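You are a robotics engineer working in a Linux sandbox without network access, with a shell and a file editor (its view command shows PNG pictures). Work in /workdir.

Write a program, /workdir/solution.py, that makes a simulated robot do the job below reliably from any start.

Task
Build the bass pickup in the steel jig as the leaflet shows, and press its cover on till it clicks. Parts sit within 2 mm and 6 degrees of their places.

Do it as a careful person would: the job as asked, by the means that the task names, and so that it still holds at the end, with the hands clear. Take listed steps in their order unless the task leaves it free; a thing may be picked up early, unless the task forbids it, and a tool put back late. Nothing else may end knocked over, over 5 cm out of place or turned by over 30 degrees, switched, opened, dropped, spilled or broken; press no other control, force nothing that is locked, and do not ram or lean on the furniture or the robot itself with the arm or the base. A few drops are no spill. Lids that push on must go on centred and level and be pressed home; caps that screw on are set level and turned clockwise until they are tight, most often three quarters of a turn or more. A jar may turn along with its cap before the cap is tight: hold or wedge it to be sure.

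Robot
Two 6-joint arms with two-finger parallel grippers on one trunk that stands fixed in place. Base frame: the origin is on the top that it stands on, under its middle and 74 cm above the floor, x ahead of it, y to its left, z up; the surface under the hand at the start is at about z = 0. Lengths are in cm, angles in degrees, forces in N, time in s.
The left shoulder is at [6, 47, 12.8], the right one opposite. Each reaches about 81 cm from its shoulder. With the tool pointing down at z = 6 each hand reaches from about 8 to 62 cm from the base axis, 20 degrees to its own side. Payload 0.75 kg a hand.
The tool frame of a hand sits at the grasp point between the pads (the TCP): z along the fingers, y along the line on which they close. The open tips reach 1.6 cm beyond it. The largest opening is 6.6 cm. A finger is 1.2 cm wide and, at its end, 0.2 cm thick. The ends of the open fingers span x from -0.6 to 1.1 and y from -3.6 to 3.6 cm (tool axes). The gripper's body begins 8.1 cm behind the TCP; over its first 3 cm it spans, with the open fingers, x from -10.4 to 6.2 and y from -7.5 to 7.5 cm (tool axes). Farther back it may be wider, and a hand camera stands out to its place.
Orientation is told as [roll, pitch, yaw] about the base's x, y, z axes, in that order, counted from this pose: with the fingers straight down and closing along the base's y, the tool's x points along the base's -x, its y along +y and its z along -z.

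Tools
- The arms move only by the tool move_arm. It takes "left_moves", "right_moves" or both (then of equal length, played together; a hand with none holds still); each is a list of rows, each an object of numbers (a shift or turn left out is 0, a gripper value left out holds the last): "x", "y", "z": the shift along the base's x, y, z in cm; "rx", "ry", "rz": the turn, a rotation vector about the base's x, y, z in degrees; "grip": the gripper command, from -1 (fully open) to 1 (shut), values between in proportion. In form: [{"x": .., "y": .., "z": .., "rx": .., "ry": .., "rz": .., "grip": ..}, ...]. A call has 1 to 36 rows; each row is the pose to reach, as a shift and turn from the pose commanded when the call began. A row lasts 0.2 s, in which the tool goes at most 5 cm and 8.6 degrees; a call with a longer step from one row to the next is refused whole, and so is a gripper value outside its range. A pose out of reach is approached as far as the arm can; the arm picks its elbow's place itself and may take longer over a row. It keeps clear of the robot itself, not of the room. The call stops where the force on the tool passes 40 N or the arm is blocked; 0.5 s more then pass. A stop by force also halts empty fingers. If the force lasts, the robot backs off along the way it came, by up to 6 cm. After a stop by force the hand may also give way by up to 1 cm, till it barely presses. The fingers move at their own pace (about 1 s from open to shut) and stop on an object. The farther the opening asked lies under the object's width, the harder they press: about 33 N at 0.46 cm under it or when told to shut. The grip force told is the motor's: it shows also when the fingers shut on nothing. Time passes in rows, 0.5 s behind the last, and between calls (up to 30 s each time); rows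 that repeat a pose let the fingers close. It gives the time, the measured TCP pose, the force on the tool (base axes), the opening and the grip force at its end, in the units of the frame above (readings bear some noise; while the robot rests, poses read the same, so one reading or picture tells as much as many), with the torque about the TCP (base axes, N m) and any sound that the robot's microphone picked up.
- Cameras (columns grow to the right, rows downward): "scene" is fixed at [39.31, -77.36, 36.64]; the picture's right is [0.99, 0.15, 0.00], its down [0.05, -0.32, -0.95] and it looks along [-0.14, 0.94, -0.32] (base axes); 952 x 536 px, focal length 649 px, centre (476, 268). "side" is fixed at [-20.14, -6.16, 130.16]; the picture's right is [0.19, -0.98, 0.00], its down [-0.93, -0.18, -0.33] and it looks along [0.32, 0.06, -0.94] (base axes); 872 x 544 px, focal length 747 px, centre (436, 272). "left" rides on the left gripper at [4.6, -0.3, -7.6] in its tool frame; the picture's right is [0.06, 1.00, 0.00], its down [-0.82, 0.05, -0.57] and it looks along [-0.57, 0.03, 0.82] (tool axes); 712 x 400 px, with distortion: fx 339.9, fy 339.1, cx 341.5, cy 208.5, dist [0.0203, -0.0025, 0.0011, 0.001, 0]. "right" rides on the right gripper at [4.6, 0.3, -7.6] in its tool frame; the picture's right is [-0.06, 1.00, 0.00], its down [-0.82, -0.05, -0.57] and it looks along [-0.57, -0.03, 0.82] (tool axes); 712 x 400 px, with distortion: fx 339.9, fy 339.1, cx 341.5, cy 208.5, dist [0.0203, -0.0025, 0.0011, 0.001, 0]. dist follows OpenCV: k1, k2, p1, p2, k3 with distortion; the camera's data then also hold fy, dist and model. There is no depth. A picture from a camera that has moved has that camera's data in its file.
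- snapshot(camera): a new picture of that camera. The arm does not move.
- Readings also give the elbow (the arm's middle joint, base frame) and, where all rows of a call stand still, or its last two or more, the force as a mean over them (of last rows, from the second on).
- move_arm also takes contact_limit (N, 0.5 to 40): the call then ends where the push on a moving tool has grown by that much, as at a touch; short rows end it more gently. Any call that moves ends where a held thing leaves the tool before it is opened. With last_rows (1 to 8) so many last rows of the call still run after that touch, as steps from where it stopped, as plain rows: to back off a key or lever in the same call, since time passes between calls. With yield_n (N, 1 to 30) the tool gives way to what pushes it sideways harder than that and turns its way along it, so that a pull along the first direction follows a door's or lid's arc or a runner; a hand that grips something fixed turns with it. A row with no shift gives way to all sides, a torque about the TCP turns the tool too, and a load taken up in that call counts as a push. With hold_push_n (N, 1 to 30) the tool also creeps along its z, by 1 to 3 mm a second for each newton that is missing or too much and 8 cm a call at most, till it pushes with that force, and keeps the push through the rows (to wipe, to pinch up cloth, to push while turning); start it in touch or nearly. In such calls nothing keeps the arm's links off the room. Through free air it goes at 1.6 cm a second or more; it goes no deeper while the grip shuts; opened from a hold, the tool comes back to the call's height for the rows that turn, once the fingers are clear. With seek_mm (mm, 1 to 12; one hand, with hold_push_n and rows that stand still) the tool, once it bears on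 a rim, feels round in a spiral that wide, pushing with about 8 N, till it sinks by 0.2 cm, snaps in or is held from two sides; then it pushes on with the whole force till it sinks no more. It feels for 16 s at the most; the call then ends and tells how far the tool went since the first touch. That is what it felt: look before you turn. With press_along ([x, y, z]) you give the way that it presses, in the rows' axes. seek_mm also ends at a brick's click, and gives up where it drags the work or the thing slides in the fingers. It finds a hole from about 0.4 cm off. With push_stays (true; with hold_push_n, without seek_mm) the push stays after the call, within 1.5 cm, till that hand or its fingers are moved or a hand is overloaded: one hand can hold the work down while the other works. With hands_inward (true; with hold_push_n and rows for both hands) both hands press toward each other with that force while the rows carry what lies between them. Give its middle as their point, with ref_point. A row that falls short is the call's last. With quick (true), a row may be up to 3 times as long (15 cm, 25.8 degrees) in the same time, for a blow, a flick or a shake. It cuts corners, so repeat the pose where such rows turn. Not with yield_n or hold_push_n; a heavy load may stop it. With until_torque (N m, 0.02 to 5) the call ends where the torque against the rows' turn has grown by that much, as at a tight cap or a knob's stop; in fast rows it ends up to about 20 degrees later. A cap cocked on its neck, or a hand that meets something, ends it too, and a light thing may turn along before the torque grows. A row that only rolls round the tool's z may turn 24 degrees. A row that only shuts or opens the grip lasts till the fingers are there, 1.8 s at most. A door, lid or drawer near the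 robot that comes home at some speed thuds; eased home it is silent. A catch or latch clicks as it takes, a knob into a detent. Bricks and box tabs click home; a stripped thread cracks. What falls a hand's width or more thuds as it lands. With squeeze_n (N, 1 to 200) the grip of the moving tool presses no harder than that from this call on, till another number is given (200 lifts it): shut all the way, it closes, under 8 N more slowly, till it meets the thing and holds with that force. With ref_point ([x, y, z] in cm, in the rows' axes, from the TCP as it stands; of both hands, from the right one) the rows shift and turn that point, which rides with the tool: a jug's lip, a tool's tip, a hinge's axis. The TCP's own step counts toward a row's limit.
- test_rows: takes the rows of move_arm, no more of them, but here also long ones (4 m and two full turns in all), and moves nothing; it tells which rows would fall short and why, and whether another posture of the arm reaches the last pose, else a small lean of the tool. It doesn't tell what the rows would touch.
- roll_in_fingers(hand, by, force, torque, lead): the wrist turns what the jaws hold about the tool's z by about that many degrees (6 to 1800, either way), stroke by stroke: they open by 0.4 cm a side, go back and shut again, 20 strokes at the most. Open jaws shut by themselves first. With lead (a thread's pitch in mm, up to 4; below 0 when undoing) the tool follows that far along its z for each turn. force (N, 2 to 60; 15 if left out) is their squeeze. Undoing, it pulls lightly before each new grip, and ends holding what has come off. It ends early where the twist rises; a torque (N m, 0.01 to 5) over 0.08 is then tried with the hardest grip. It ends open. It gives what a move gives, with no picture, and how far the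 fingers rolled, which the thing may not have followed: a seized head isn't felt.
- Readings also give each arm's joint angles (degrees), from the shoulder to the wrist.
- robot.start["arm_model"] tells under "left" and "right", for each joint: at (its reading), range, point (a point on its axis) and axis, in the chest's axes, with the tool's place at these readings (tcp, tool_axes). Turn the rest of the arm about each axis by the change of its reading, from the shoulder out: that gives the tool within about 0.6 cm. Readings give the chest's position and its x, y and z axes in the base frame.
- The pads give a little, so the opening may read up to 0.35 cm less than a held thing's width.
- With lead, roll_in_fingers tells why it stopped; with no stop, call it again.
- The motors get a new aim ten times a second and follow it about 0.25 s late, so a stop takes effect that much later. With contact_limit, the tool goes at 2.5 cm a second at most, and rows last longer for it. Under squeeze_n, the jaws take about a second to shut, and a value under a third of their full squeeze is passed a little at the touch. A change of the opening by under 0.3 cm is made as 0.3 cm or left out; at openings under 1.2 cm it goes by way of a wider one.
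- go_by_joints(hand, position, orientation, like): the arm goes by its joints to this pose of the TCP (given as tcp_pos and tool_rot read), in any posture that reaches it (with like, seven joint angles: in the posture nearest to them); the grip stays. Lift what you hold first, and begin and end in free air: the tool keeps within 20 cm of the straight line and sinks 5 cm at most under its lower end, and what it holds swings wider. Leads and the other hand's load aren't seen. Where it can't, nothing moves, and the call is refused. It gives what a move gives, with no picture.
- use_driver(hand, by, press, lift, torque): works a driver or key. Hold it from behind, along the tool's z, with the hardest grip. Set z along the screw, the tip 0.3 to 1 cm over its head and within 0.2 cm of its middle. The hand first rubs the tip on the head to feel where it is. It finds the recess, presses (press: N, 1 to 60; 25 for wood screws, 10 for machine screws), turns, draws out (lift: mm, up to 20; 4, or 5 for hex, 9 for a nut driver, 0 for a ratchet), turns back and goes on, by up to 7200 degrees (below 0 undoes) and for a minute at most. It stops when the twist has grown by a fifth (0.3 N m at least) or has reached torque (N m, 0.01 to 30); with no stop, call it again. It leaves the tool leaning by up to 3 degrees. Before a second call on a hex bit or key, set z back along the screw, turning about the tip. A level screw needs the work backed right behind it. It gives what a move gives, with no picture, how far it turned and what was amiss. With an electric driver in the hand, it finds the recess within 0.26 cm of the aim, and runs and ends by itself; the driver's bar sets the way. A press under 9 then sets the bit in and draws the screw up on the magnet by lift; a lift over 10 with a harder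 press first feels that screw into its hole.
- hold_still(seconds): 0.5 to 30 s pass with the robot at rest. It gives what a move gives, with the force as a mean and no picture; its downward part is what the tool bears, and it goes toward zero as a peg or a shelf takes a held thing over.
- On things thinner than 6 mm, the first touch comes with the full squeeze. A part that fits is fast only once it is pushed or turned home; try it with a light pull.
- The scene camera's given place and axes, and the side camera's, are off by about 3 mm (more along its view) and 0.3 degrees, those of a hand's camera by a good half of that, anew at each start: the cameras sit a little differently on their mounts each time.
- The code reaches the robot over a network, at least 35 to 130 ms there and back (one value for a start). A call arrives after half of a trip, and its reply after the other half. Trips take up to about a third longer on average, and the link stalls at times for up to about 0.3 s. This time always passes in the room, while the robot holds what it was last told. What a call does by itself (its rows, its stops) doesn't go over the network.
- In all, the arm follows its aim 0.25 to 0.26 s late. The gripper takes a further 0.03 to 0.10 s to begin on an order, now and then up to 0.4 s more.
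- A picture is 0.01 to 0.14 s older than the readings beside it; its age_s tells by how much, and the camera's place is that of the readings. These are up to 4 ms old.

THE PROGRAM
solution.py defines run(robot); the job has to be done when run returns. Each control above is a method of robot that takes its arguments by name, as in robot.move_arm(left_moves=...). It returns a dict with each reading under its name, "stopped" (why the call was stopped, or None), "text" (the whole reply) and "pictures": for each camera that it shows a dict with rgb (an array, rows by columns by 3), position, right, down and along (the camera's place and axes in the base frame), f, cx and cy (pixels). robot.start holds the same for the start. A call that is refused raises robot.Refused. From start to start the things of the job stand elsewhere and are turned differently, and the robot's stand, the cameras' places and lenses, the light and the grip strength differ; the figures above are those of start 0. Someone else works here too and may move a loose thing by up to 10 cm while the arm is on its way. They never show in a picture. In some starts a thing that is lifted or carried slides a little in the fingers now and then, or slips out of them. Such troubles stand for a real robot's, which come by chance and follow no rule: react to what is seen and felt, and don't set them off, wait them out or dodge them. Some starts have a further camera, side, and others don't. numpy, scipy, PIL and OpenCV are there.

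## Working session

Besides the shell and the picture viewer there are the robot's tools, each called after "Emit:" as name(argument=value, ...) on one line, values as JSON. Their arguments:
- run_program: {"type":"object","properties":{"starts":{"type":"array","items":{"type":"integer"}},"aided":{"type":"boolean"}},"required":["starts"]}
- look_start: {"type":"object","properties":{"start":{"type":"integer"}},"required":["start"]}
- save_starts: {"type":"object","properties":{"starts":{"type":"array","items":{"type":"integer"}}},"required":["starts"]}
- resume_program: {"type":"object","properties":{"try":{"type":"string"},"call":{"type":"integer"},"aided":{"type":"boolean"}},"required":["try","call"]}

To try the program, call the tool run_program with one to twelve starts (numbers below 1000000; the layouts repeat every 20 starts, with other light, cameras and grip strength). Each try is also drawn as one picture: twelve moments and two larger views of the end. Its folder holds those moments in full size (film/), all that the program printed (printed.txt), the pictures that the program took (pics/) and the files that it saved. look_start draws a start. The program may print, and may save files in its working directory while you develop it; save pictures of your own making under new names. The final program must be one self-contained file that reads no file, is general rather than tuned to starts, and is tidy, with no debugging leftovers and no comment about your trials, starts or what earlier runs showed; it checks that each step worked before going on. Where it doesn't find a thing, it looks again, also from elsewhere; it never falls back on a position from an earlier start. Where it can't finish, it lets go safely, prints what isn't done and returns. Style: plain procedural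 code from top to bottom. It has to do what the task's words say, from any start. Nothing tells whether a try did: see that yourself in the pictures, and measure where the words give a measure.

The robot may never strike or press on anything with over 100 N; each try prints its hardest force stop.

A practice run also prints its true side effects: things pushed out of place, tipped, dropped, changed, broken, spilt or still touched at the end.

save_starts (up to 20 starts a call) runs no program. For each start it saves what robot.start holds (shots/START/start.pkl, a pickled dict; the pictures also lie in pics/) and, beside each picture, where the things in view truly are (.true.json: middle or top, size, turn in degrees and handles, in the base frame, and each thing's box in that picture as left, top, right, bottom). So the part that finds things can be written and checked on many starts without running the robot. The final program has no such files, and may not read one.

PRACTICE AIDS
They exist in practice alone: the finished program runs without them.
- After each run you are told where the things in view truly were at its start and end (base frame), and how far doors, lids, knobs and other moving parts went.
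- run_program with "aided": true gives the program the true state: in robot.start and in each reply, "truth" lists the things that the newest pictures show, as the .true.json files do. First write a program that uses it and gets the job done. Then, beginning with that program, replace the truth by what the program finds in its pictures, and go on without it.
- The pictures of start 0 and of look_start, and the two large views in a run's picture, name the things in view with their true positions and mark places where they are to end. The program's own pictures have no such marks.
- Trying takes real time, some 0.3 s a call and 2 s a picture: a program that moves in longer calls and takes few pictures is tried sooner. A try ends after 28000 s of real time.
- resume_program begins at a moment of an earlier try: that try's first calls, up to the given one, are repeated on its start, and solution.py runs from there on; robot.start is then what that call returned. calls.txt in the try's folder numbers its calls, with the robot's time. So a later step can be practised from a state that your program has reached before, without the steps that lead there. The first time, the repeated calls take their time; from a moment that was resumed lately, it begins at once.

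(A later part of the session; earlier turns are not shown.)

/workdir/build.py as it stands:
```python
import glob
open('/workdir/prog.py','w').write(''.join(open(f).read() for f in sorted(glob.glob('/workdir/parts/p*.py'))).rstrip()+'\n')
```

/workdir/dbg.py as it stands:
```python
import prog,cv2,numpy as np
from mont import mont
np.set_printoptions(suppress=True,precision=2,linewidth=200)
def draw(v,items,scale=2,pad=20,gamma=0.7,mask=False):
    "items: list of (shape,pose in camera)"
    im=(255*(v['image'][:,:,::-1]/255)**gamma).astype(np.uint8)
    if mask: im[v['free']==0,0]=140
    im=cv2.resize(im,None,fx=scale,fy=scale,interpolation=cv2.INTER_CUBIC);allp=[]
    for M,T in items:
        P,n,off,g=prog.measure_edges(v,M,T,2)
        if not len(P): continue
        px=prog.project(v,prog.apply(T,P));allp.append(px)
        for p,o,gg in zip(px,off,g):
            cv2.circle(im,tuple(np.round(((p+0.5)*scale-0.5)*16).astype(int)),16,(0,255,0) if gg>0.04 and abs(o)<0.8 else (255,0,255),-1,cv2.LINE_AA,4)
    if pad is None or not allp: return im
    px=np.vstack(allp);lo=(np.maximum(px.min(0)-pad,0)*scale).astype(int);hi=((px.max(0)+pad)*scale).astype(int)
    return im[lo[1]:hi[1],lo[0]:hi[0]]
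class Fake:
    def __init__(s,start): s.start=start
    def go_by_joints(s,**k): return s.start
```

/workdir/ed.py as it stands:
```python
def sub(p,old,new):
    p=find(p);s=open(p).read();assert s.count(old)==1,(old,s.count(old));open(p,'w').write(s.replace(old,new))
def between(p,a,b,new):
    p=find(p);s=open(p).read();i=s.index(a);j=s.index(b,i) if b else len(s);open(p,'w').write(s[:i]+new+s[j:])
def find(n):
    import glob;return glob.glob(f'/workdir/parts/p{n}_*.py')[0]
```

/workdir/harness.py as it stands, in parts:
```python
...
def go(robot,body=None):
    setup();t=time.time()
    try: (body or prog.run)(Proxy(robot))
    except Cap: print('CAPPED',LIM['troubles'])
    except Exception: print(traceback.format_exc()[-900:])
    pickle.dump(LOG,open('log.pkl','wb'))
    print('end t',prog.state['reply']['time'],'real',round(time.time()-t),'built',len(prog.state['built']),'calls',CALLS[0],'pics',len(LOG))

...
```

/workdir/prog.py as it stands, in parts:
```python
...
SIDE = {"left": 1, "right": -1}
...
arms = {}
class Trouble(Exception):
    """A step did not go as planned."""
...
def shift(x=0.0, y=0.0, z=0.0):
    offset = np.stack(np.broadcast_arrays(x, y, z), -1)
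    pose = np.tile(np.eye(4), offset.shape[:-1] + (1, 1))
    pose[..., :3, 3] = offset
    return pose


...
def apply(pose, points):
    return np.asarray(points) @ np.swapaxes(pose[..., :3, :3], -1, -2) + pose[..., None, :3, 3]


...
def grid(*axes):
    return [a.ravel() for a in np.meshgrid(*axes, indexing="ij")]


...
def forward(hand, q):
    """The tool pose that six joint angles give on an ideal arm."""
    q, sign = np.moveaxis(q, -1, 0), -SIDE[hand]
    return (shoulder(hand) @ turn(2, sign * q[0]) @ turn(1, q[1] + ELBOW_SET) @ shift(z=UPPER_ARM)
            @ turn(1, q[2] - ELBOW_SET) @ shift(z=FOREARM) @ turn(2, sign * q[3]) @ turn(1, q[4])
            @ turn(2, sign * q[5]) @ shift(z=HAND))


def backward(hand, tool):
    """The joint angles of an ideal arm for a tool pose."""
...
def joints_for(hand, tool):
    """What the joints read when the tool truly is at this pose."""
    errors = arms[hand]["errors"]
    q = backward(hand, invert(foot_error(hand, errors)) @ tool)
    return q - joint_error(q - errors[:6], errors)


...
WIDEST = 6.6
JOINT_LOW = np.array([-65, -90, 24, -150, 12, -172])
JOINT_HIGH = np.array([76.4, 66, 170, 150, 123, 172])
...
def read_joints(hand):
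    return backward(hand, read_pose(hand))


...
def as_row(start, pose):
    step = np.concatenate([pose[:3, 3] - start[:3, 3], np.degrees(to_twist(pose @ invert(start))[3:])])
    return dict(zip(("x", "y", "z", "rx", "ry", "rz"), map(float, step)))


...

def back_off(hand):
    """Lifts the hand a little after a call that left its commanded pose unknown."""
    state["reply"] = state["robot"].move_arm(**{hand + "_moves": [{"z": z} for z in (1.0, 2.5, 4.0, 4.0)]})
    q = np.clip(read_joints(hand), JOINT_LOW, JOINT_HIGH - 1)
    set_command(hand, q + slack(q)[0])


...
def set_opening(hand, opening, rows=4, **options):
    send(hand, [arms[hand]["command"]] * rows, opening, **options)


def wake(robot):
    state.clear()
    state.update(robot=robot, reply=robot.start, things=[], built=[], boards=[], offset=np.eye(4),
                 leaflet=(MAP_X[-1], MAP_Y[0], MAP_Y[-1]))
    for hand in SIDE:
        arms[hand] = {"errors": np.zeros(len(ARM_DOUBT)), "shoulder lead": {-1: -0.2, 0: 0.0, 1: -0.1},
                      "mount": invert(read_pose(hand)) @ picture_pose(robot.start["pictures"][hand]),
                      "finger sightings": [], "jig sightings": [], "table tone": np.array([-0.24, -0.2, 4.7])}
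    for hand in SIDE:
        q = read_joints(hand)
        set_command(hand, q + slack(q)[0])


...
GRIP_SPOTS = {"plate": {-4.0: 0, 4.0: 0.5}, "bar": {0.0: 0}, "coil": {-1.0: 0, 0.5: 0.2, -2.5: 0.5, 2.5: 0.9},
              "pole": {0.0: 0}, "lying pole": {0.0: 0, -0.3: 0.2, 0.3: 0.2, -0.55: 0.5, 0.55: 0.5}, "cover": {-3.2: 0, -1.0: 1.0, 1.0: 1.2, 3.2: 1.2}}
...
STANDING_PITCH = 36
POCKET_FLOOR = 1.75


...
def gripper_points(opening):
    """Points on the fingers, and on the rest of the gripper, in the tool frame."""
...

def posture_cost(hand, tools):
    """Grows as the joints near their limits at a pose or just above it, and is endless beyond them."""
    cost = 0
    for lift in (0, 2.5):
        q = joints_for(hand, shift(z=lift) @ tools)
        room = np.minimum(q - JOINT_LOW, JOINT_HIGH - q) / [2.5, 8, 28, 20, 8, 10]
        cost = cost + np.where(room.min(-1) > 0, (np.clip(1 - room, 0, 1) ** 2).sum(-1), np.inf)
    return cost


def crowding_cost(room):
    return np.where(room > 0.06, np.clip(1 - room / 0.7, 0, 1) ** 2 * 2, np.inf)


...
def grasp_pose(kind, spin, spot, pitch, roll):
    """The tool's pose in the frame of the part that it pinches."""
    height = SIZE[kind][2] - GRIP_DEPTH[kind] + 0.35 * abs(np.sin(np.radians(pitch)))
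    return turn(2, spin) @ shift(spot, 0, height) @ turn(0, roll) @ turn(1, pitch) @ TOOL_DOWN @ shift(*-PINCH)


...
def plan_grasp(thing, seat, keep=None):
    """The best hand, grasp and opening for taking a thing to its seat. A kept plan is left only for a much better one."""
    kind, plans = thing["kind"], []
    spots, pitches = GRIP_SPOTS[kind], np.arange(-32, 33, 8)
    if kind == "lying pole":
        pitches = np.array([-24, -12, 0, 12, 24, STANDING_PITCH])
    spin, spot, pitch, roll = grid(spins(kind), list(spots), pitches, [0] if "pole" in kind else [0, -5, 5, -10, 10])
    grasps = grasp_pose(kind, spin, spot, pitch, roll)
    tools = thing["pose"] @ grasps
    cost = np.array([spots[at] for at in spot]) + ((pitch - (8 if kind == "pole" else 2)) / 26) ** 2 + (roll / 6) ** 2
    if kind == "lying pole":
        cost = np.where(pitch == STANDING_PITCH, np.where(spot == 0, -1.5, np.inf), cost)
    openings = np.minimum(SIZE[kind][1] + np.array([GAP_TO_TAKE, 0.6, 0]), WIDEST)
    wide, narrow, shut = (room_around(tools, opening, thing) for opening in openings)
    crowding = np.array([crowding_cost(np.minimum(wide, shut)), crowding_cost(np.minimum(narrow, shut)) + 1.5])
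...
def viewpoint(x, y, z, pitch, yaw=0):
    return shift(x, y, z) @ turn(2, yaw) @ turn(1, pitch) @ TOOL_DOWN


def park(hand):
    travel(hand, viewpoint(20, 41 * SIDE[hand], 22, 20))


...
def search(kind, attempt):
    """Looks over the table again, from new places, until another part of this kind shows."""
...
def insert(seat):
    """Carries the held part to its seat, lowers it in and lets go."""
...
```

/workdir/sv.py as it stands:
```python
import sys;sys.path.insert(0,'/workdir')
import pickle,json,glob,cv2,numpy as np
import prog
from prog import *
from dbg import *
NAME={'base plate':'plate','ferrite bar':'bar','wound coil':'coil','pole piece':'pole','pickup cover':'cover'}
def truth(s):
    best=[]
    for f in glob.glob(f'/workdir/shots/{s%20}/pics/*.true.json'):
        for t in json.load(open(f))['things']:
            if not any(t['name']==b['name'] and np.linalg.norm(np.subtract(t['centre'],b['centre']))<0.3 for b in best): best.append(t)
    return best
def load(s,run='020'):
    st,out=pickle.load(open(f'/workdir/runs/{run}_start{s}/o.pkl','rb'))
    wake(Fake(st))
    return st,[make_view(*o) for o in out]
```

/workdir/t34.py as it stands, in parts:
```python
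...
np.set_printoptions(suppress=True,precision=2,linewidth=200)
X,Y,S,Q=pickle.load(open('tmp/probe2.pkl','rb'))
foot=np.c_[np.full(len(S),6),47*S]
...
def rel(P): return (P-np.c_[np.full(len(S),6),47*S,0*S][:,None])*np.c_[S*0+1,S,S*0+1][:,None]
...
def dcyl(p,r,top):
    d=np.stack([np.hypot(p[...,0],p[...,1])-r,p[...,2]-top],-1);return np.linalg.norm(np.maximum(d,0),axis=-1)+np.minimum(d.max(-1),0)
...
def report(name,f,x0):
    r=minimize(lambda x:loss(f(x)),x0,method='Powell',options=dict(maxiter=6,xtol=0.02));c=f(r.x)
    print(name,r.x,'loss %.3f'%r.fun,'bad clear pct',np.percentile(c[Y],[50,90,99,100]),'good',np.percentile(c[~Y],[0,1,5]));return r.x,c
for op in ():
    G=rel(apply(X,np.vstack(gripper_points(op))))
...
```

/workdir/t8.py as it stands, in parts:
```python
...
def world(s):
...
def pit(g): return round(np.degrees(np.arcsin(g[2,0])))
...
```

```bash
cd /workdir; cat > t35.py <<'E'
exec(open('t34.py').read().split('for op in')[0])
def corners(op):
    return np.array([(x,s*h,z) for x,h,z in ((0.4,op/2+.2,1.6),(2.9, op / 2 + 3.2, -4), (-2.5, op / 2 + 3.2, -4), (3, 7.5, -8.1), (-4.3, 7.5, -8.1),(-7, 5, -8.6), (-10.5, 4, -9.1), (-11.4, 4, -11.8), (6.2, 2.5, -8.7)) for s in (1,-1)])
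def body(G,x):
    return np.minimum(dcyl(G,x[0],x[1]),dcyl(G,x[2],x[3])).min(1)
for name,pts in (('all',np.vstack(gripper_points(6.6))),('rest',np.vstack([gripper_points(6.6)[1],corners(6.6)[:2]])),('corners',corners(6.6)),('all3',np.vstack(gripper_points(3)))):
    G=rel(apply(X,pts))
    x,c=report(name,lambda x:body(G,x),[10.6,8.6,7,18])
    x,c=report(name+' sph',lambda x:np.minimum(dcyl(G,x[0],x[1]),np.linalg.norm(G-[0,0,x[3]],axis=-1)-x[2]).min(1),[10.6,8.6,7,12.8])
G=rel(apply(X,np.vstack(gripper_points(6.6))));pts=np.vstack(gripper_points(6.6))
x,c=report('all',lambda x:body(G,x),[10.6,8.6,7,18]);d=np.minimum(dcyl(G,x[0],x[1]),dcyl(G,x[2],x[3]))
for i in np.argsort(-c*Y)[:14]: print('%.1f'%c[i],S[i],rel(X[:,None,:3,3])[i,0],X[i,:3,2],Q[i].round(0),pts[d[i].argmin()],G[i,d[i].argmin()])
X,Y,S,Q=pickle.load(open('tmp/probe2.pkl','rb'));m=np.linalg.norm(X[:,:2,3],axis=1)<18;X,Y,S,Q=X[m],Y[m],S[m],Q[m]
G=apply(X,pts);r=np.hypot(G[...,0],G[...,1])
for i in np.argsort(r.min(1))[:40]: print(Y[i],X[i,:3,3],G[i,r[i].argmin()],r[i].min().round(1))
print(np.sort(r.min(1)[Y]))
E
python3 t35.py; cat t8.py
```

```text
all [10.79  8.4   4.76 13.65] loss 0.177 bad clear pct [-0.11  0.56  1.27  4.15] good [-1.59 -0.42  0.09]
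all sph [10.77  8.45  5.58  9.51] loss 0.185 bad clear pct [-0.12  0.6   1.47  4.6 ] good [-1.82 -0.52  0.08]
rest [10.92  8.56  3.48 16.08] loss 0.251 bad clear pct [-0.07  1.15  1.93  3.67] good [-1.75 -0.57  0.03]
rest sph [10.92  8.54  4.15 12.52] loss 0.254 bad clear pct [-0.06  1.16  1.96  3.26] good [-1.99 -0.59  0.03]
corners [10.93  8.57  3.54 16.06] loss 0.253 bad clear pct [-0.07  1.13  1.88  3.68] good [-1.76 -0.57  0.03]
corners sph [10.92  8.56  4.25 12.47] loss 0.255 bad clear pct [-0.06  1.15  1.9   3.22] good [-2.08 -0.62  0.04]
all3 [11.65  8.43  4.26 15.43] loss 0.270 bad clear pct [-0.04  0.99  1.98  3.69] good [-2.1  -0.73 -0.01]
all3 sph [11.63  8.49  3.88 13.24] loss 0.281 bad clear pct [-0.07  1.06  2.74  3.48] good [-1.85 -0.73 -0.02]
all [10.79  8.4   4.76 13.65] loss 0.177 bad clear pct [-0.11  0.56  1.27  4.15] good [-1.59 -0.42  0.09]
4.2 -1 [ 6.44 -6.64 19.  ] [-0.21  0.68 -0.7 ] [ -33.  -45.  145.   30.  115. -136.] [0.84 3.52 1.6 ] [ 2.92 -6.12 17.28]
3.1 -1 [  2.75 -11.    16.  ] [-0.39  0.54 -0.74] [  1. -49. 151.  34. 103.  56.] [-1.39 -4.78 -1.4 ] [ 0.01 -6.61 16.12]
2.3 1 [13.1   3.24 10.  ] [ 0.23  0.1  -0.97] [  -8.  -54.  155.   -4.   65. -162.] [-0.67 -3.3   0.3 ] [11.23  6.02  9.54]
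1.4 1 [18.7  -1.37  2.  ] [ 0.11  0.6  -0.79] [ 39.  -2. 149. -38.  60. 146.] [-2.5  6.5 -4. ] [12.22 -0.65  6.7 ]
1.4 1 [ 1.68 -9.92 15.  ] [-0.44 -0.37 -0.82] [  13.  -49.  150.   28.  100. -127.] [ 1.24 -4.36 -0.4 ] [-0.17 -5.78 14.61]
1.4 1 [ 9.45 -4.25 13.  ] [ 0.12  0.73 -0.67] [ 69. -21. 144. -22.  99. 155.] [-0.96  4.36 -0.4 ] [ 5.2  -3.22 13.98]
1.3 -1 [ 9.32 -2.34 15.  ] [ 0.26 -0.24 -0.93] [ 60. -56. 148. -20.  93. 103.] [ 1.1  -4.07  0.3 ] [ 5.85 -0.03 14.33]
1.3 1 [10.12  0.17 11.  ] [-0.27 -0.56 -0.78] [-36. -23. 145.  17.  92.  23.] [-0.12  3.3   1.6 ] [6.75 0.78 9.67]
1.3 -1 [ 9.68  1.48 11.  ] [-0.31  0.58 -0.75] [-39. -19. 144.  14.  94.  18.] [ 0.84 -3.52  1.6 ] [ 5.79  1.68 10.35]
1.3 -1 [11.96 -0.44 14.  ] [ 0.41 -0.55 -0.73] [ 72. -43. 153. -34.  97. 129.] [ 2.9 -6.5 -4. ] [ 3.85 -0.49 14.92]
1.2 -1 [  8.84 -12.7   10.  ] [ 0.15  0.31 -0.94] [ 48. -54. 156.   7.  58. 161.] [-10.5  -4.   -9.1] [-0.38 -2.68 14.88]
1.2 1 [ 0.29 -9.65 12.  ] [-0.45  0.31 -0.84] [ 60. -27. 144.  13.  94.  22.] [0.92 3.69 1.2 ] [ 1.23 -5.81 11.5 ]
1.2 -1 [ 9.36  0.54 15.  ] [ 0.19 -0.48 -0.86] [ 58. -50. 149. -25. 100. -53.] [-0.67  4.07  0.3 ] [ 5.42  1.61 14.4 ]
1.1 1 [10.95 -2.05 14.  ] [ 0.37  0.56 -0.74] [ 75. -39. 151. -31.  98. -44.] [-2.01 -5.41 -2.9 ] [ 4.53 -1.94 14.78]
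True [ 3.68 -4.72  9.  ] [ 3.23 -1.06  8.27] 3.4
False [ 3.68 -4.72 10.  ] [ 3.23 -1.06  9.27] 3.4
False [ 3.68 -4.72 11.  ] [ 3.23 -1.06 10.27] 3.4
False [ 3.68 -4.72 12.  ] [ 3.23 -1.06 11.27] 3.4
False [11.17 -4.54  2.  ] [ 3.16 -2.01 16.65] 3.7
False [11.17 -4.54  4.  ] [ 3.16 -2.01 18.65] 3.7
False [11.17 -4.54  3.  ] [ 3.16 -2.01 17.65] 3.7
False [3.52 1.74 7.  ] [0.39 3.75 6.45] 3.8
False [3.52 1.74 9.  ] [0.39 3.75 8.45] 3.8
True [3.52 1.74 6.  ] [0.39 3.75 5.45] 3.8
False [3.52 1.74 8.  ] [0.39 3.75 7.45] 3.8
False [12.46 -3.59  2.  ] [ 2.98 -2.42 15.92] 3.8
False [12.46 -3.59  4.  ] [ 2.98 -2.42 17.92] 3.8
False [12.46 -3.59  3.  ] [ 2.98 -2.42 16.92] 3.8
False [ 5.22 -3.82  7.  ] [ 4.04 -0.32  6.29] 4.0
True [ 5.22 -3.82  6.  ] [ 4.04 -0.32  5.29] 4.0
False [ 5.22 -3.82  8.  ] [ 4.04 -0.32  7.29] 4.0
False [ 5.22 -3.82  9.  ] [ 4.04 -0.32  8.29] 4.0
False [11.97  5.58  2.  ] [ 3.26  2.67 16.17] 4.2
False [11.97  5.58  4.  ] [ 3.26  2.67 18.17] 4.2
False [11.97  5.58  3.  ] [ 3.26  2.67 17.17] 4.2
True [ 1.13 -8.56  6.  ] [ 3.53 -2.41 10.58] 4.3
False [ 1.13 -8.56  7.  ] [ 3.53 -2.41 11.58] 4.3
False [ 1.13 -8.56  8.  ] [ 3.53 -2.41 12.58] 4.3
False [ 1.13 -8.56  9.  ] [ 3.53 -2.41 13.58] 4.3
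False [5.68 6.28 4.  ] [ 4.01  2.64 17.45] 4.8
False [5.68 6.28 2.  ] [ 4.01  2.64 15.45] 4.8
False [5.68 6.28 3.  ] [ 4.01  2.64 16.45] 4.8
False [5.24 1.17 8.  ] [2.78 3.96 7.43] 4.8
True [5.24 1.17 5.  ] [2.78 3.96 4.43] 4.8
False [5.24 1.17 6.  ] [2.78 3.96 5.43] 4.8
False [5.24 1.17 7.  ] [2.78 3.96 6.43] 4.8
True [7.25 0.63 5.  ] [ 4.62 -2.02  3.98] 5.0
False [7.25 0.63 6.  ] [ 4.62 -2.02  4.98] 5.0
False [7.25 0.63 8.  ] [ 4.62 -2.02  6.98] 5.0
False [7.25 0.63 7.  ] [ 4.62 -2.02  5.98] 5.0
True [4.3  6.55 5.  ] [4.3  2.67 4.25] 5.1
False [4.3  6.55 8.  ] [4.3  2.67 7.25] 5.1
False [4.3  6.55 7.  ] [4.3  2.67 6.25] 5.1
False [4.3  6.55 6.  ] [4.3  2.67 5.25] 5.1
[3.4  3.77 4.05 4.28 4.84 5.04 5.06 5.35]
# planner feasibility from the truth
from sv import *
import time
JX={0:(30,3),2:(30,3),11:(30,3),1:(25,8),15:(25,8),3:(20,3),4:(20,3),17:(20,3),19:(20,3),5:(30,-2),6:(15,-2),7:(30,8),8:(30,8),9:(25,-2),18:(25,-2),10:(35,8),12:(25,3),13:(15,8),14:(30,13),16:(15,3)}
def world(s):
    wake(Fake(pickle.load(open(f'shots/{s}/start.pkl','rb'))))
    j=JX[s];state['jig']=np.array([*j,90.]);state['leaflet']=j[0]+17.4,j[1]-22,j[1]+22
    state['boards']=[(shift(j[0]+2,j[1]+d),np.array([12.5,8.5])) for d in (20.5,-20.5)]
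    for t in truth(s):
        if t['name']=='pole board': state['boards'][1]=(shift(*t['centre'][:2])@turn(2,t['yaw']),np.array(t['size'][:2])/2)
    for t in truth(s):
        if t['name'] in NAME:
            k=NAME[t['name']]
            c=np.array(t['centre']);h=t['size'][2]/2;R=np.eye(4)
            b=min(state['boards'],key=lambda b:np.linalg.norm(b[0][:2,3]-c[:2]));d=c[:2]-b[0][:2,3]
            if t['tilt']>60:
                state['things'].append(dict(kind='lying pole',pose=shift(*c[:2])@turn(2,0 if abs(d[0])-12.5>abs(d[1])-8.5 else 90),merit=1));continue
            if t['tilt']>1:
                R=turn(1,t['tilt']*np.sign(d[0])) if abs(d[0])-12.5>abs(d[1])-8.5 else turn(0,-t['tilt']*np.sign(d[1]))
            state['things'].append(dict(kind=k,pose=shift(*c)@R@turn(2,t['yaw'])@shift(z=-h),merit=1))
def pit(g): return round(np.degrees(np.arcsin(g[2,0])))
if __name__=='__main__':
  for s in (map(int,sys.argv[1:]) if len(sys.argv)>1 else range(20)):
    world(s);out=[];t0=time.time()
    for kind in ORDER:
        for n,th in enumerate(sorted([t for t in state['things'] if kind in t['kind']],key=lambda t:t['kind']!=kind)):
            seat=seat_of(kind,n)
            try:
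                h,g,o=plan_grasp(th,jig_pose()@seat);state['working']=h
                if th['kind']=='lying pole':
                    forget(th);g=turn(2,np.degrees(np.arctan2(g[0,1],g[1,1])))@g;txt='LY %s%d'%(h[0],pit(g))
                    if tilt(g@TOOL_DOWN)<30:
                        P=clear_place(h,'lying pole',(g,grasp_pose('lying pole',0,0,36,0)));h,g,o=plan_grasp(dict(th,pose=P),jig_pose()@seat)
                        g=turn(2,np.degrees(np.arctan2(g[0,1],g[1,1])))@g;txt+=' lay %s %s%d'%(P[:2,3],h[0],pit(g))
                    g=shift(z=0.9)@turn(1,-90)@shift(z=-0.475)@g;P=clear_place(h,'pole',(g,));txt+=' stand %s %d %d'%(P[:2,3],heading(P),pit(g))
                    h,g,o=plan_grasp(dict(th,kind='pole',pose=P),jig_pose()@seat);out.append(txt)
                c,way=plan_placing(h,kind,g,jig_pose()@seat)
                pin=(g@[*PINCH,1]);ax=g[:3,:3]
                state['held']=h,kind,g;lift=release_height(seat@way)
                out.append('%s:%s p%d r%d u%.0f c%.1f l%.1f'%(kind[:2],h[0],pit(g),round(np.degrees(np.arcsin(ax[2,1]))),-pin[0]*np.sign(ax[0,0]),c,lift) if kind!='pole' else '%s%d'%(h[0],pit(g)))
            except Trouble as e: out.append('**%s FAIL %s %s'%(kind,th['pose'][:2,3],e))
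            forget(th);state['built'].append((kind,n))
    print(s,'|'.join(out),round(time.time()-t0,1))
```

```bash
cd /workdir; python3 - <<'E'
from ed import *
between(5,'def posture_cost','def crowding_cost','''def room_at_foot(hand, q):
    """How far the open gripper stays from the zone round its arm's foot that the robot keeps clear."""
    room, folded = np.full(q.shape[:-1], np.inf), q[..., 2] > 132
    points = apply(forward(hand, q[folded]), np.vstack(gripper_points(WIDEST))[::3])
    radius, height = np.hypot(points[..., 0] - 6, points[..., 1] - 47 * SIDE[hand]), points[..., 2]
    room[folded] = np.minimum(np.maximum(radius - 10.8, height - 8.4), np.maximum(radius - 5.3, height - 19)).min(-1)
    return room


def posture_cost(hand, tools):
    """Grows as the arm nears its limits at a pose or just above it, and is endless beyond them."""
    cost = 0
    for lift in (0, 2.5):
        q = joints_for(hand, shift(z=lift) @ tools)
        room = np.minimum(q - JOINT_LOW, JOINT_HIGH - q) / [2.5, 8, 28, 20, 8, 10]
        room = np.c_[room, (room_at_foot(hand, q * (room.min(-1, keepdims=True) > 0)) - 0.6) / 1.5]
        cost = cost + np.where(room.min(-1) > 0, (np.clip(1 - room, 0, 1) ** 2).sum(-1), np.inf)
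        for refused in arms[hand]["refused"]:
            cost = cost + 3 * np.exp(-np.square((q - refused) / [8, 10, 10, 20, 12, 30]).sum(-1))
    return cost


''')
sub(2,'''            back_off(hand)
            raise Trouble("the %s arm was stopped''','''            arm["refused"].append(read_joints(hand))
            back_off(hand)
            raise Trouble("the %s arm was stopped''')
sub(2,'"finger sightings": [], "jig sightings": [], "table tone"','"finger sightings": [], "jig sightings": [], "refused": [], "table tone"')
sub(5,'''    spots, pitches = GRIP_SPOTS[kind], np.arange(-32, 33, 8)
    if kind == "lying pole":
        pitches = np.array([-24, -12, 0, 12, 24, STANDING_PITCH])
''','''    spots, pitches = GRIP_SPOTS[kind], PITCHES.get(kind, np.arange(-32, 33, 8))
''')
sub(5,'''POCKET_FLOOR = 1.75
''','''PITCHES = {"pole": [*range(-32, 33, 8), 36, 40], "lying pole": [-24, -12, 0, 12, 24, STANDING_PITCH]}
POCKET_FLOOR = 1.75
''')
E
python3 build.py; cat > t36.py <<'E'
exec(open('t34.py').read().split('for op in')[0])
c=np.array([room_at_foot('left' if s>0 else 'right',q[None])[0] for s,q in zip(S,Q)])
print('bad',np.percentile(c[Y],[50,90,95,99,100]),(c[Y]>0.6).mean(),(c[Y]>1.4).mean(),'good',np.percentile(c[~Y],[0,1,5]), Q[Y,2].min())
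low=X[:,2,3]<7
print('low bad',np.percentile(c[Y&low],[50,90,95,99,100]))
print(room_at_foot('left',np.array([[75,-29,157,12,40,158.]])))
E
python3 t36.py; cat sv.py
```

```text
bad [-0.15  0.8   1.04  1.54  2.47] 0.14285714285714285 0.018691588785046728 good [-3.7  -1.71 -0.53] 135.04877362325718
low bad [0.   1.07 1.3  2.09 2.47]
[-0.28]
import sys;sys.path.insert(0,'/workdir')
import pickle,json,glob,cv2,numpy as np
import prog
from prog import *
from dbg import *
NAME={'base plate':'plate','ferrite bar':'bar','wound coil':'coil','pole piece':'pole','pickup cover':'cover'}
def truth(s):
    best=[]
    for f in glob.glob(f'/workdir/shots/{s%20}/pics/*.true.json'):
        for t in json.load(open(f))['things']:
            if not any(t['name']==b['name'] and np.linalg.norm(np.subtract(t['centre'],b['centre']))<0.3 for b in best): best.append(t)
    return best
def load(s,run='020'):
    st,out=pickle.load(open(f'/workdir/runs/{run}_start{s}/o.pkl','rb'))
    wake(Fake(st))
    return st,[make_view(*o) for o in out]
```

```bash
cd /workdir; python3 - <<'E'
from ed import *
sub(5,'np.vstack(gripper_points(WIDEST))[::3])','np.vstack(gripper_points(WIDEST)))')
sub(5,'(room.min(-1, keepdims=True) > 0)) - 0.6) / 1.5]','(room.min(-1, keepdims=True) > 0)) - 0.8) / 1.5]')
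s=open('t8.py').read()
s=s.replace("    world(s);out=[]","    world(s);\n    for h in SIDE: arms[h]['errors'][:6]=ERR\n    out=[]").replace("def pit(g)","import os\nERR=eval(os.environ.get('ERR','[0]*6'))\ndef pit(g)")
open('t8.py','w').write(s)
E
python3 build.py; python3 t36.py; (ERR='[-3,0,0,0,0,0]' python3 t8.py 6 13 16 3 4 17 19 > tmp/a.txt &  ERR='[3,0,0,0,0,0]' python3 t8.py 6 13 16 10 14 > tmp/b.txt; wait); cat tmp/a.txt; echo; cat tmp/b.txt
```

```text
bad [-0.39  0.36  0.53  0.8   1.44] 0.036048064085447265 0.0013351134846461949 good [-3.82 -2.16 -1.03] 135.04877362325718
low bad [-0.33  0.47  0.66  0.83  1.44]
[-0.42]
Traceback (most recent call last):
  File "/workdir/t8.py", line 29, in <module>
    for kind in ORDER:
                ^^^^^
NameError: name 'ORDER' is not defined
Traceback (most recent call last):
  File "/workdir/t8.py", line 29, in <module>
    for kind in ORDER:
                ^^^^^
NameError: name 'ORDER' is not defined
```

```bash
cd /workdir; sed -i 's/for kind in ORDER:/for kind in ("plate","bar","coil","pole","cover"):/' t8.py; (ERR='[-3,0,0,0,0,0]' python3 t8.py 6 13 16 3 4 17 19 > tmp/a.txt &  ERR='[3,0,0,0,0,0]' python3 t8.py 6 13 16 10 14 > tmp/b.txt; wait); cat tmp/a.txt; echo; cat tmp/b.txt; python3 - <<'E'
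import pickle,glob,numpy as np
np.set_printoptions(suppress=True,precision=1,linewidth=200)
for d in sorted(glob.glob('runs/02[4567]_start*')):
    f=sorted(glob.glob(d+'/ck_*.pkl'),key=lambda f:int(f.split('_')[-1][:-4]))
    if f:
        st,ar=pickle.load(open(f[0],'rb'));print(d,ar['left']['errors'][:8],ar['right']['errors'][:8])
E
```

```text
6 pl:l p32 r0 u4 c2.6 l0.1|**bar FAIL [ 7.7 16.7] neither hand can take the bar where it lies|ba:l p32 r5 u0 c0.6 l0.3|**coil FAIL [14.2 26.3] neither hand can take the coil where it lies|co:l p-24 r0 u-1 c3.7 l0.4|l24|**pole FAIL [  1.2 -30.5] neither hand can take the pole where it lies|**pole FAIL [  4.1 -34.4] neither hand can take the pole where it lies|r24|r16|r16|r16|LY r0 lay [ 31. -36.] r36 stand [ 31. -36.] 90 -54|r16|co:r p-32 r0 u-3 c1.1 l0.0 4.8
13 pl:l p-16 r0 u-4 c0.6 l0.0|**bar FAIL [ 8.  27.3] neither hand can take the bar where it lies|ba:l p-16 r0 u-0 c0.7 l0.2|co:l p32 r0 u1 c0.9 l0.0|co:l p24 r0 u0 c0.2 l0.5|r24|r40|r40|r32|r24|r24|r24|l24|**cover FAIL [ 24.7 -12.3] neither hand can take the cover where it lies 2.7
16 pl:l p-32 r0 u-4 c0.5 l0.0|**bar FAIL [ 7.2 23.5] neither hand can take the bar where it lies|ba:l p-24 r0 u0 c1.6 l0.2|co:l p32 r0 u3 c2.7 l0.0|co:l p24 r0 u0 c1.1 l0.4|r24|r24|r32|r32|r16|r24|r24|r24|co:l p-32 r0 u-3 c0.7 l0.0 3.3
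3 pl:l p0 r0 u-4 c0.0 l0.0|ba:l p-16 r0 u-0 c0.1 l0.1|ba:l p0 r0 u0 c0.0 l0.1|co:l p16 r0 u-1 c0.2 l0.0|co:l p0 r0 u-1 c0.1 l0.4|l16|r32|r16|r36|r8|r24|r16|LY r0 lay [ 41. -28.] r36 stand [ 41. -24.] 119 -54|r16|co:r p-16 r0 u-3 c0.1 l0.0 4.5
4 pl:l p0 r0 u-4 c0.0 l0.0|ba:l p-16 r0 u-0 c0.1 l0.1|ba:l p0 r0 u0 c0.0 l0.1|co:l p16 r0 u-1 c0.2 l0.0|co:l p0 r0 u-1 c0.1 l0.4|r16|r16|r32|r16|r8|r8|r16|LY r0 lay [ 41. -26.] r36 stand [ 39. -24.] 59 -54|r16|co:r p-16 r0 u-3 c0.1 l0.0 5.1
17 pl:l p0 r0 u-4 c0.0 l0.0|ba:l p-16 r0 u-0 c0.1 l0.1|ba:l p0 r0 u0 c0.0 l0.1|co:l p-16 r0 u-1 c0.0 l0.0|co:l p0 r0 u-1 c0.1 l0.4|r16|r32|r16|r16|r8|r8|r24|LY r0 lay [ 41. -26.] r36 stand [ 39. -24.] 0 -54|r16|co:r p-16 r0 u-3 c0.1 l0.0 5.0
19 pl:l p0 r0 u-4 c0.0 l0.0|ba:l p-16 r0 u-0 c0.1 l0.1|ba:l p0 r0 u0 c0.0 l0.1|co:l p16 r0 u-1 c0.2 l0.0|co:l p0 r0 u-2 c0.1 l0.4|r16|r32|r24|r24|r8|r8|r16|LY r24 lay [ 41. -26.] r36 stand [ 39. -24.] 59 -54|r16|co:r p-16 r0 u-3 c0.1 l0.0 5.5

6 pl:l p-16 r0 u-4 c0.0 l0.0|ba:l p24 r10 u-0 c0.0 l0.3|ba:l p-8 r0 u0 c0.2 l0.1|co:l p-16 r0 u-1 c1.1 l0.0|co:l p-8 r0 u-1 c0.2 l0.4|l24|r36|**pole FAIL [  4.1 -34.4] neither hand can take the pole where it lies|r16|r8|r8|r8|LY r0 lay [ 29. -36.] r36 stand [ 29. -36.] 150 -54|r8|co:r p-8 r0 u-3 c0.0 l0.0 5.0
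13 pl:l p0 r0 u-4 c0.0 l0.0|ba:l p-8 r-5 u0 c0.0 l0.2|ba:l p0 r0 u0 c0.0 l0.1|co:l p16 r0 u-1 c0.0 l0.0|co:l p0 r0 u-1 c0.1 l0.4|r16|r32|r32|r16|r8|r8|r16|r16|co:r p-16 r0 u-3 c0.9 l0.0 3.1
16 pl:l p0 r0 u-4 c0.1 l0.0|ba:l p-32 r-5 u0 c0.0 l0.2|ba:l p0 r0 u0 c0.0 l0.1|co:l p16 r0 u-1 c0.6 l0.0|co:l p0 r0 u-1 c0.1 l0.4|r16|r16|r24|r24|r8|r8|r8|r8|co:r p-16 r0 u-3 c0.2 l0.0 3.4
10 pl:l p0 r0 u-4 c0.0 l0.0|ba:l p0 r0 u0 c0.0 l0.1|ba:l p0 r0 u0 c0.0 l0.1|co:l p0 r0 u-1 c0.0 l0.0|co:l p0 r0 u-1 c0.1 l0.4|r16|r16|r16|r24|r16|r16|LY r0 lay [ 21. -16.] r36 stand [ 21. -12.] 119 -54|r24|LY r36 stand [ 21. -12.] 119 -54|l16|co:r p-16 r0 u-3 c0.0 l0.0 5.3
14 pl:l p0 r0 u-4 c0.0 l0.0|ba:l p0 r0 u0 c0.0 l0.1|ba:l p0 r0 u0 c0.0 l0.1|co:l p0 r0 u-1 c0.0 l0.0|co:l p0 r0 u-1 c0.1 l0.4|l16|l16|r24|l16|l24|l8|l8|l8|co:l p-16 r0 u-3 c0.0 l0.0 4.1
runs/026_start1 [-1.6 -0.1 -0.2  1.6  1.2 -0.4 -0.1 -0.1] [ 1.6  0.8 -1.5 -4.5 -1.4 -3.2  0.6  0. ]
runs/026_start3 [ 1.6  0.1 -0.  -2.6 -0.9  2.4 -0.  -0.1] [-0.4  0.3 -0.6 -0.3  2.9  0.6 -0.1 -0.1]
runs/026_start7 [ 1.8 -0.1 -0.  -3.3  0.4 -2.1 -0.1  0. ] [-0.6 -0.2  0.1  0.9  2.7  1.4  0.1 -0. ]
runs/026_start9 [-0.6 -0.2 -0.1  0.7  1.8  0.3 -0.2 -0. ] [ 0.   0.1 -1.   0.8  1.7  2.  -0.2  0. ]
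runs/027_start13 [-0.3 -0.3  0.   1.4 -1.2 -0.4  0.1 -0.2] [-0.8 -0.2  0.2  1.5  0.1  4.3  0.   0. ]
runs/027_start16 [ 1.1 -0.5  0.1 -1.3 -1.1  4.5 -0.1 -0.2] [-1.4 -0.1 -0.1  4.3  0.8  2.8 -0.4 -0.4]
runs/027_start6 [ 1.3  0.1 -0.1 -2.5 -2.   1.1 -0.3 -0.2] [ 0.5  0.2 -0.5 -1.4 -0.7  2.2 -0.1 -0.2]
runs/027_start8 [ 0.6  0.2 -0.2 -3.8 -2.1 -0.9 -0.   0.1] [ 0.3  0.  -0.1 -0.8 -0.4  0.7 -0.  -0. ]
```

```bash
cd /workdir; cat > solution.py <<'E'
import sys;sys.path.insert(0,'/workdir')
import harness,prog,numpy as np,time,pickle,re,os
from prog import *
def test(robot,hand,poses,**k):
    start=forward(hand,arms[hand]['command'])
    return robot.test_rows(**{hand+'_moves':[dict(as_row(start,p),**k) for p in poses]})
def body(robot):
    wake(robot)
    for h in SIDE: park(h)
    hand='right';out=[]
    spin,pitch=grid(np.arange(0,360,15),np.arange(-48,49,8))
    T=shift(4.1,-34.4)@grasp_pose('pole',spin,0*spin,pitch,0*spin);q=backward(hand,T)
    ok=np.all((q>JOINT_LOW)&(q<JOINT_HIGH),1);T,q,spin,pitch=T[ok],q[ok],spin[ok],pitch[ok]
    res=[]
    for op,k in ((6.6,{}),(6.6,{'grip':0.4}),(2.05,{})):
        set_opening(hand,op);r=[]
        for t in T:
            P=shift(z=np.array([14,10,7,5,3,2,1,0.]))@t
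            lead=forward(hand,np.linspace(arms[hand]['command'],backward(hand,P[0]),9)[1:-1])
            x=test(robot,hand,list(lead)+list(P),**k)['text'];m=re.search(r'short: row (\d+)',x)
            r.append(int(m.group(1))-7 if m else 99)
        res.append(r)
    for i in range(len(T)): print(spin[i],pitch[i],q[i].round(0),[r[i] for r in res],room_at_foot(hand,q[i][None]).round(1))
    rng=np.random.default_rng(1);t=time.time()
    while time.time()-t<200:
        r=rng.uniform(10,24);a=np.radians(rng.uniform(20,110));x,y=6+r*np.cos(a),(47-r*np.sin(a))*SIDE[hand]
        pitch,yaw=rng.uniform(-45,45),rng.uniform(-180,180)
        P=np.array([viewpoint(x,y,z,pitch,yaw) for z in np.arange(16,1.9,-0.7)]);q=backward(hand,P)
        if not np.all((q>JOINT_LOW)&(q<JOINT_HIGH)) or abs(np.diff(q[:,5])).max()>90: continue
        lead=forward(hand,np.linspace(arms[hand]['command'],q[0],9)[1:-1])
        out.append((hand,P,q,test(robot,hand,list(lead)+list(P))['text']))
    pickle.dump(out,open('probe.pkl','wb'))
def run(robot): harness.go(robot,body)
E
```

```text
(no output)
```

Emit:
run_program(starts=[6])

```text
start 6: the program ran to its end; ended at 76 s after 1129 calls; force stops 0; side effects: none; picture: runs/031_start6/film.png
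truly, at the start (base frame, cm): base plate middle [29.8, 26.3, 1.6], turned -157.0 degrees; ferrite bar middle [7.7, 16.7, 2.0], turned -89.0 degrees; wound coil middle [14.2, 26.4, 1.4], turned -111.0 degrees; ferrite bar middle [12.3, 16.7, 2.0], turned -89.0 degrees; wound coil middle [25.6, 15.7, 1.6], turned -153.0 degrees; pole piece middle [23.5, -14.2, 1.8], turned -178.0 degrees; pole piece middle [1.2, -30.5, 0.9], turned -130.0 degrees; pole piece middle [4.1, -34.4, 0.9], turned -47.0 degrees; pole piece middle [10.3, -34.0, 0.9], turned 85.0 degrees; pole piece middle [18.5, -14.3, 1.8], turned -152.0 degrees; pole piece middle [21.5, -29.7, 1.8], turned -86.0 degrees; pole piece middle [28.6, -17.0, 1.8], turned -84.0 degrees; pole piece middle [18.5, -31.2, 0.5], turned -175.0 degrees; pickup cover middle [23.2, -21.6, 2.1], turned -89.0 degrees; leaflet middle [42.5, -2.0, 13.3], turned -90.0 degrees; steel pickup jig middle [15.0, -2.0, 1.0], turned -90.0 degrees
truly, at the end (base frame, cm): base plate middle [29.8, 26.3, 1.6], turned -157.0 degrees; ferrite bar middle [7.7, 16.7, 2.0], turned -89.0 degrees; wound coil middle [14.2, 26.4, 1.4], turned -111.0 degrees; ferrite bar middle [12.3, 16.7, 2.0], turned -89.0 degrees; wound coil middle [25.6, 15.7, 1.6], turned -153.0 degrees; pole piece middle [23.5, -14.2, 1.8], turned -178.0 degrees; pole piece middle [1.2, -30.5, 0.9], turned -130.0 degrees; pole piece middle [4.1, -34.4, 0.9], turned -47.0 degrees; pole piece middle [10.3, -34.0, 0.9], turned 85.0 degrees; pole piece middle [18.5, -14.3, 1.8], turned -152.0 degrees; pole piece middle [21.5, -29.7, 1.8], turned -86.0 degrees; pole piece middle [28.6, -17.0, 1.8], turned -84.0 degrees; pole piece middle [18.5, -31.2, 0.5], turned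 -175.0 degrees; pickup cover middle [23.2, -21.6, 2.1], turned -89.0 degrees; pole board middle [17.2, -21.7, 0.7], turned -89.0 degrees; coil board middle [17.5, 16.9, 0.8], turned -89.0 degrees
  17.  72.  15.] [3, 3, 99] [-0.9]
45 48 [ 68.   9. 140.  18.  77.  12.] [3, 3, 99] [-0.9]
135 -24 [ 58. -45. 169.  30.  53. -94.] [3, 3, 4] [-3.3]
150 -48 [  22.  -11.  166.   40.   66. -159.] [2, 2, 2] [-5.]
150 -40 [  30.  -22.  167.   39.   63. -146.] [3, 3, 3] [-4.4]
150 -32 [  42.  -31.  167.   36.   60. -130.] [3, 3, 3] [-3.9]
150 -24 [  57.  -37.  166.   30.   55. -111.] [3, 3, 4] [-3.5]
150 -16 [ 73. -38. 165.  20.  51. -89.] [3, 3, 4] [-3.1]
165 -48 [  32.   -6.  160.   36.   67. -160.] [3, 3, 3] [-5.]
165 -40 [  39.  -15.  162.   35.   64. -151.] [3, 3, 3] [-4.4]
165 -32 [  48.  -23.  163.   33.   61. -139.] [3, 3, 4] [-3.9]
165 -24 [  59.  -30.  163.   28.   57. -123.] [3, 3, 4] [-3.5]
165 -16 [  72.  -34.  163.   20.   53. -105.] [3, 3, 4] [-3.2]
180 -48 [  42.   -2.  155.   32.   70. -161.] [3, 3, 4] [-3.5]
180 -40 [  47.  -10.  157.   31.   66. -154.] [3, 3, 4] [-3.7]
180 -32 [  54.  -18.  158.   29.   63. -145.] [3, 3, 4] [-3.6]
180 -24 [  63.  -24.  160.   25.   59. -133.] [3, 3, 4] [-3.5]
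180 -16 [  74.  -29.  160.   19.   55. -118.] [3, 3, 4] [-3.1]
195 -48 [  51.    2.  149.   27.   72. -163.] [1, 1, 1] [-2.5]
195 -40 [  55.   -6.  152.   26.   69. -157.] [1, 1, 1] [-2.7]
195 -32 [  60.  -13.  154.   25.   65. -151.] [1, 1, 1] [-2.8]
195 -24 [  67.  -20.  156.   22.   61. -142.] [1, 1, 1] [-2.8]
195 -16 [  76.  -26.  158.   17.   57. -129.] [1, 1, 1] [-2.9]
210 -48 [  60.    5.  145.   23.   75. -165.] [0, 0, 0] [-1.7]
210 -40 [  63.   -2.  148.   22.   71. -161.] [0, 0, 0] [-2.]
210 -32 [  67.   -9.  151.   20.   67. -156.] [0, 0, 0] [-2.3]
210 -24 [  72.  -16.  154.   18.   62. -149.] [0, 0, 0] [-2.5]
225 -48 [  69.    7.  141.   18.   78. -168.] [0, 0, 0] [-0.9]
225 -40 [  71.    0.  144.   17.   73. -165.] [0, 0, 0] [-1.]
225 -32 [  74.   -7.  148.   16.   68. -161.] [0, 0, 0] [-1.5]
315 16 [ 73. -44. 167.  18.  50. 107.] [3, 3, 3] [-3.4]
330 16 [ 69. -38. 165.  20.  52.  87.] [3, 3, 3] [-3.4]
330 24 [ 53. -36. 167.  29.  56.  65.] [3, 3, 3] [-3.9]
330 32 [ 39. -29. 167.  35.  60.  46.] [3, 3, 3] [-4.4]
330 40 [ 28. -20. 167.  38.  62.  31.] [3, 3, 3] [-5.]
330 48 [ 20.  -9. 166.  39.  64.  19.] [2, 2, 2] [-5.3]
345 16 [ 69. -33. 163.  20.  54.  72.] [3, 3, 3] [-3.4]
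345 24 [ 56. -28. 163.  27.  57.  54.] [3, 3, 3] [-3.9]
345 32 [ 45. -21. 163.  32.  60.  39.] [3, 3, 3] [-4.4]
345 40 [ 37. -13. 161.  35.  63.  27.] [3, 3, 3] [-4.5]
345 48 [ 31.  -4. 160.  36.  66.  19.] [3, 3, 3] [-5.3]
end t 19.2 real 264 built 0 calls 1129 pics 0
```

```bash
cd /workdir; head -30 runs/031_start6/printed.txt; cat > t37.py <<'E'
import pickle,re,numpy as np,prog,collections
from prog import *
from scipy.optimize import minimize
np.set_printoptions(suppress=True,precision=2,linewidth=200)
def data(fs,op):
    X=[];Y=[];S=[]
    for f in fs:
      for h,P,q,t in pickle.load(open(f,'rb')):
        m=re.search(r'short: row ([\d, ]+) \(row \d+: ([^;]*);',t);k=len(P)
        if m:
            k=int(m.group(1).split(',')[0])-8
            if k<=0 or 'body' not in m.group(2): continue
        for i in range(max(k-3,0),min(k+1,len(P))): X.append(P[i]);Y.append(i==k);S.append(SIDE[h])
    X,Y,S=map(np.array,(X,Y,S));m=(np.hypot(X[:,0,3]-6,X[:,1,3]-47*S)<28)&(X[:,2,3]<10)
    return X[m],Y[m],S[m],op
sets=[data([f'runs/030_start{s}/probe.pkl' for s in (13,6)],6.6),data(['runs/031_start6/probe.pkl'],2.05)]
def room(X,S,pts,x):
    G=apply(X,pts);r=np.hypot(G[...,0]-6,G[...,1]-47*S[:,None]);z=G[...,2]
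    return np.minimum(np.maximum(r-x[0],z-x[1]),np.maximum(r-x[2],z-x[3]))
if __name__=='__main__':
  for X,Y,S,op in sets:
    pts=np.vstack(gripper_points(op))
    f=lambda x:room(X,S,pts,x).min(1)
    r=minimize(lambda x:np.mean(np.log1p(np.exp(np.where(Y,1,-1)*f(x)/0.25))),[10.8,8.4,5.3,19],method='Powell',options=dict(maxiter=4,xtol=0.02))
    c=f(r.x);print(op,len(Y),Y.sum(),r.x,r.fun,np.percentile(c[Y],[50,90,99,100]),np.percentile(c[~Y],[0,1,5]))
    c=f([10.8,8.4,5.3,19]);print(np.percentile(c[Y],[50,90,99,100]),np.percentile(c[~Y],[0,1,5]))
    d=room(X,S,pts,r.x);C=collections.defaultdict(list)
    for i in np.flatnonzero(Y): C[tuple(pts[d[i].argmin()].round(1).tolist())].append(d[i].min())
    for k,v in sorted(C.items(),key=lambda kv:-len(kv[1]))[:16]: print('  ',k,len(v),np.percentile(v,[10,50,90]))
E
python3 t37.py
```

```text
0 16 [ 71. -28. 160.  19.  55.  59.] [3, 3, 4] [-3.4]
0 24 [ 60. -23. 159.  25.  58.  44.] [3, 3, 4] [-3.3]
0 32 [ 52. -16. 158.  28.  62.  33.] [3, 3, 4] [-3.7]
0 40 [ 46.  -8. 156.  30.  65.  24.] [3, 3, 4] [-3.6]
0 48 [ 41.   0. 154.  32.  69.  18.] [3, 3, 3] [-3.4]
15 16 [ 74. -25. 158.  16.  56.  48.] [3, 3, 4] [-2.9]
15 24 [ 65. -18. 156.  21.  60.  37.] [3, 3, 4] [-2.7]
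15 32 [ 59. -11. 154.  24.  64.  28.] [3, 3, 4] [-2.6]
15 40 [ 54.  -4. 151.  26.  68.  21.] [3, 3, 4] [-2.6]
15 48 [ 51.   4. 149.  27.  72.  16.] [3, 3, 4] [-2.6]
30 24 [ 71. -15. 153.  18.  62.  30.] [3, 3, 4] [-2.3]
30 32 [ 66.  -8. 150.  20.  66.  23.] [3, 3, 4] [-2.1]
30 40 [ 62.  -0. 147.  21.  70.  18.] [3, 3, 99] [-1.7]
30 48 [ 60.   7. 144.  22.  74.  14.] [3, 3, 99] [-1.5]
45 32 [ 73.  -5. 147.  16.  68.  18.] [3, 3, 99] [-1.]
45 40 [ 70.   2. 144.  17.  72.  15.] [3, 3, 99] [-0.9]
45 48 [ 68.   9. 140.  18.  77.  12.] [3, 3, 99] [-0.9]
135 -24 [ 58. -45. 169.  30.  53. -94.] [3, 3, 4] [-3.3]
150 -48 [  22.  -11.  166.   40.   66. -159.] [2, 2, 2] [-5.]
150 -40 [  30.  -22.  167.   39.   63. -146.] [3, 3, 3] [-4.4]
150 -32 [  42.  -31.  167.   36.   60. -130.] [3, 3, 3] [-3.9]
150 -24 [  57.  -37.  166.   30.   55. -111.] [3, 3, 4] [-3.5]
150 -16 [ 73. -38. 165.  20.  51. -89.] [3, 3, 4] [-3.1]
165 -48 [  32.   -6.  160.   36.   67. -160.] [3, 3, 3] [-5.]
165 -40 [  39.  -15.  162.   35.   64. -151.] [3, 3, 3] [-4.4]
165 -32 [  48.  -23.  163.   33.   61. -139.] [3, 3, 4] [-3.9]
165 -24 [  59.  -30.  163.   28.   57. -123.] [3, 3, 4] [-3.5]
165 -16 [  72.  -34.  163.   20.   53. -105.] [3, 3, 4] [-3.2]
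180 -48 [  42.   -2.  155.   32.   70. -161.] [3, 3, 4] [-3.5]
180 -40 [  47.  -10.  157.   31.   66. -154.] [3, 3, 4] [-3.7]
6.6 5383 496 [10.85  8.18  3.83 12.69] 0.13601085646722225 [-0.15  0.49  0.79  1.39] [-1.37 -0.27  0.22]
[-0.36  0.44  0.8   1.44] [-3.82 -1.53 -0.03]
   (2.9, 6.5, -4.0) 30 [-0.68 -0.01  0.36]
   (2.9, -6.5, -4.0) 30 [-0.63 -0.28  0.27]
   (-0.1, 3.3, 1.6) 29 [-0.79 -0.69 -0.5 ]
   (-10.5, -4.0, -9.1) 21 [-1.17 -0.83  0.25]
   (-0.1, -3.3, 1.6) 18 [-0.79 -0.65 -0.44]
   (-2.5, -6.5, -4.0) 18 [-0.73  0.17  0.58]
   (0.8, 3.3, 1.6) 15 [-0.88 -0.46  0.64]
   (1.4, -4.8, -1.4) 13 [-0.27  0.1   0.58]
   (-2.5, 6.5, -4.0) 13 [-0.59  0.17  0.48]
   (-2.0, -5.4, -2.9) 13 [-0.38  0.34  0.64]
   (-10.5, 4.0, -9.1) 12 [-1.39 -0.99 -0.8 ]
   (0.9, -3.7, 1.2) 12 [-0.29 -0.11  0.41]
   (-0.5, 3.9, 0.8) 11 [0.1  0.16 0.41]
   (1.7, -5.4, -2.9) 10 [-0.06  0.11  0.66]
   (-2.0, 5.4, -2.9) 10 [-0.29  0.27  0.68]
   (0.8, -3.3, 1.6) 10 [-0.92 -0.82  0.12]
2.05 2460 327 [10.78  8.39  3.13 13.53] 0.23664521040716602 [-0.07  0.56  0.98  1.55] [-1.51 -0.5  -0.02]
[-0.28  0.47  0.96  1.54] [-3.74 -1.97 -0.43]
   (-0.1, -1.0, 1.6) 23 [-0.3  -0.28 -0.07]
   (-2.5, -4.2, -4.0) 21 [-0.32  0.14  0.51]
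   (-0.1, 1.0, 1.6) 18 [-0.8  -0.28 -0.17]
   (-10.5, -4.0, -9.1) 16 [-1.12 -0.76 -0.45]
   (2.9, 4.2, -4.0) 16 [-0.44 -0.03  0.39]
   (3.0, 7.5, -8.1) 16 [-0.82 -0.4   0.44]
   (-2.0, -3.1, -2.9) 13 [-0.17  0.1   0.64]
   (2.9, -4.2, -4.0) 10 [-0.34  0.14  0.42]
   (-4.3, -7.5, -8.1) 9 [-1.33 -0.57  0.92]
   (-1.4, -2.5, -1.4) 9 [-0.02  0.33  0.71]
   (1.7, 3.1, -2.9) 8 [-0.01  0.27  0.83]
   (0.8, 1.0, 1.6) 8 [-0.49 -0.45 -0.28]
   (-2.5, 4.2, -4.0) 8 [-0.16  0.19  0.39]
   (0.8, -1.0, 1.6) 8 [-0.48 -0.44 -0.02]
   (0.9, -1.4, 1.2) 8 [-0.1   0.06  0.31]
   (-11.4, -4.0, -11.8) 7 [-0.7   0.08  0.77]
```

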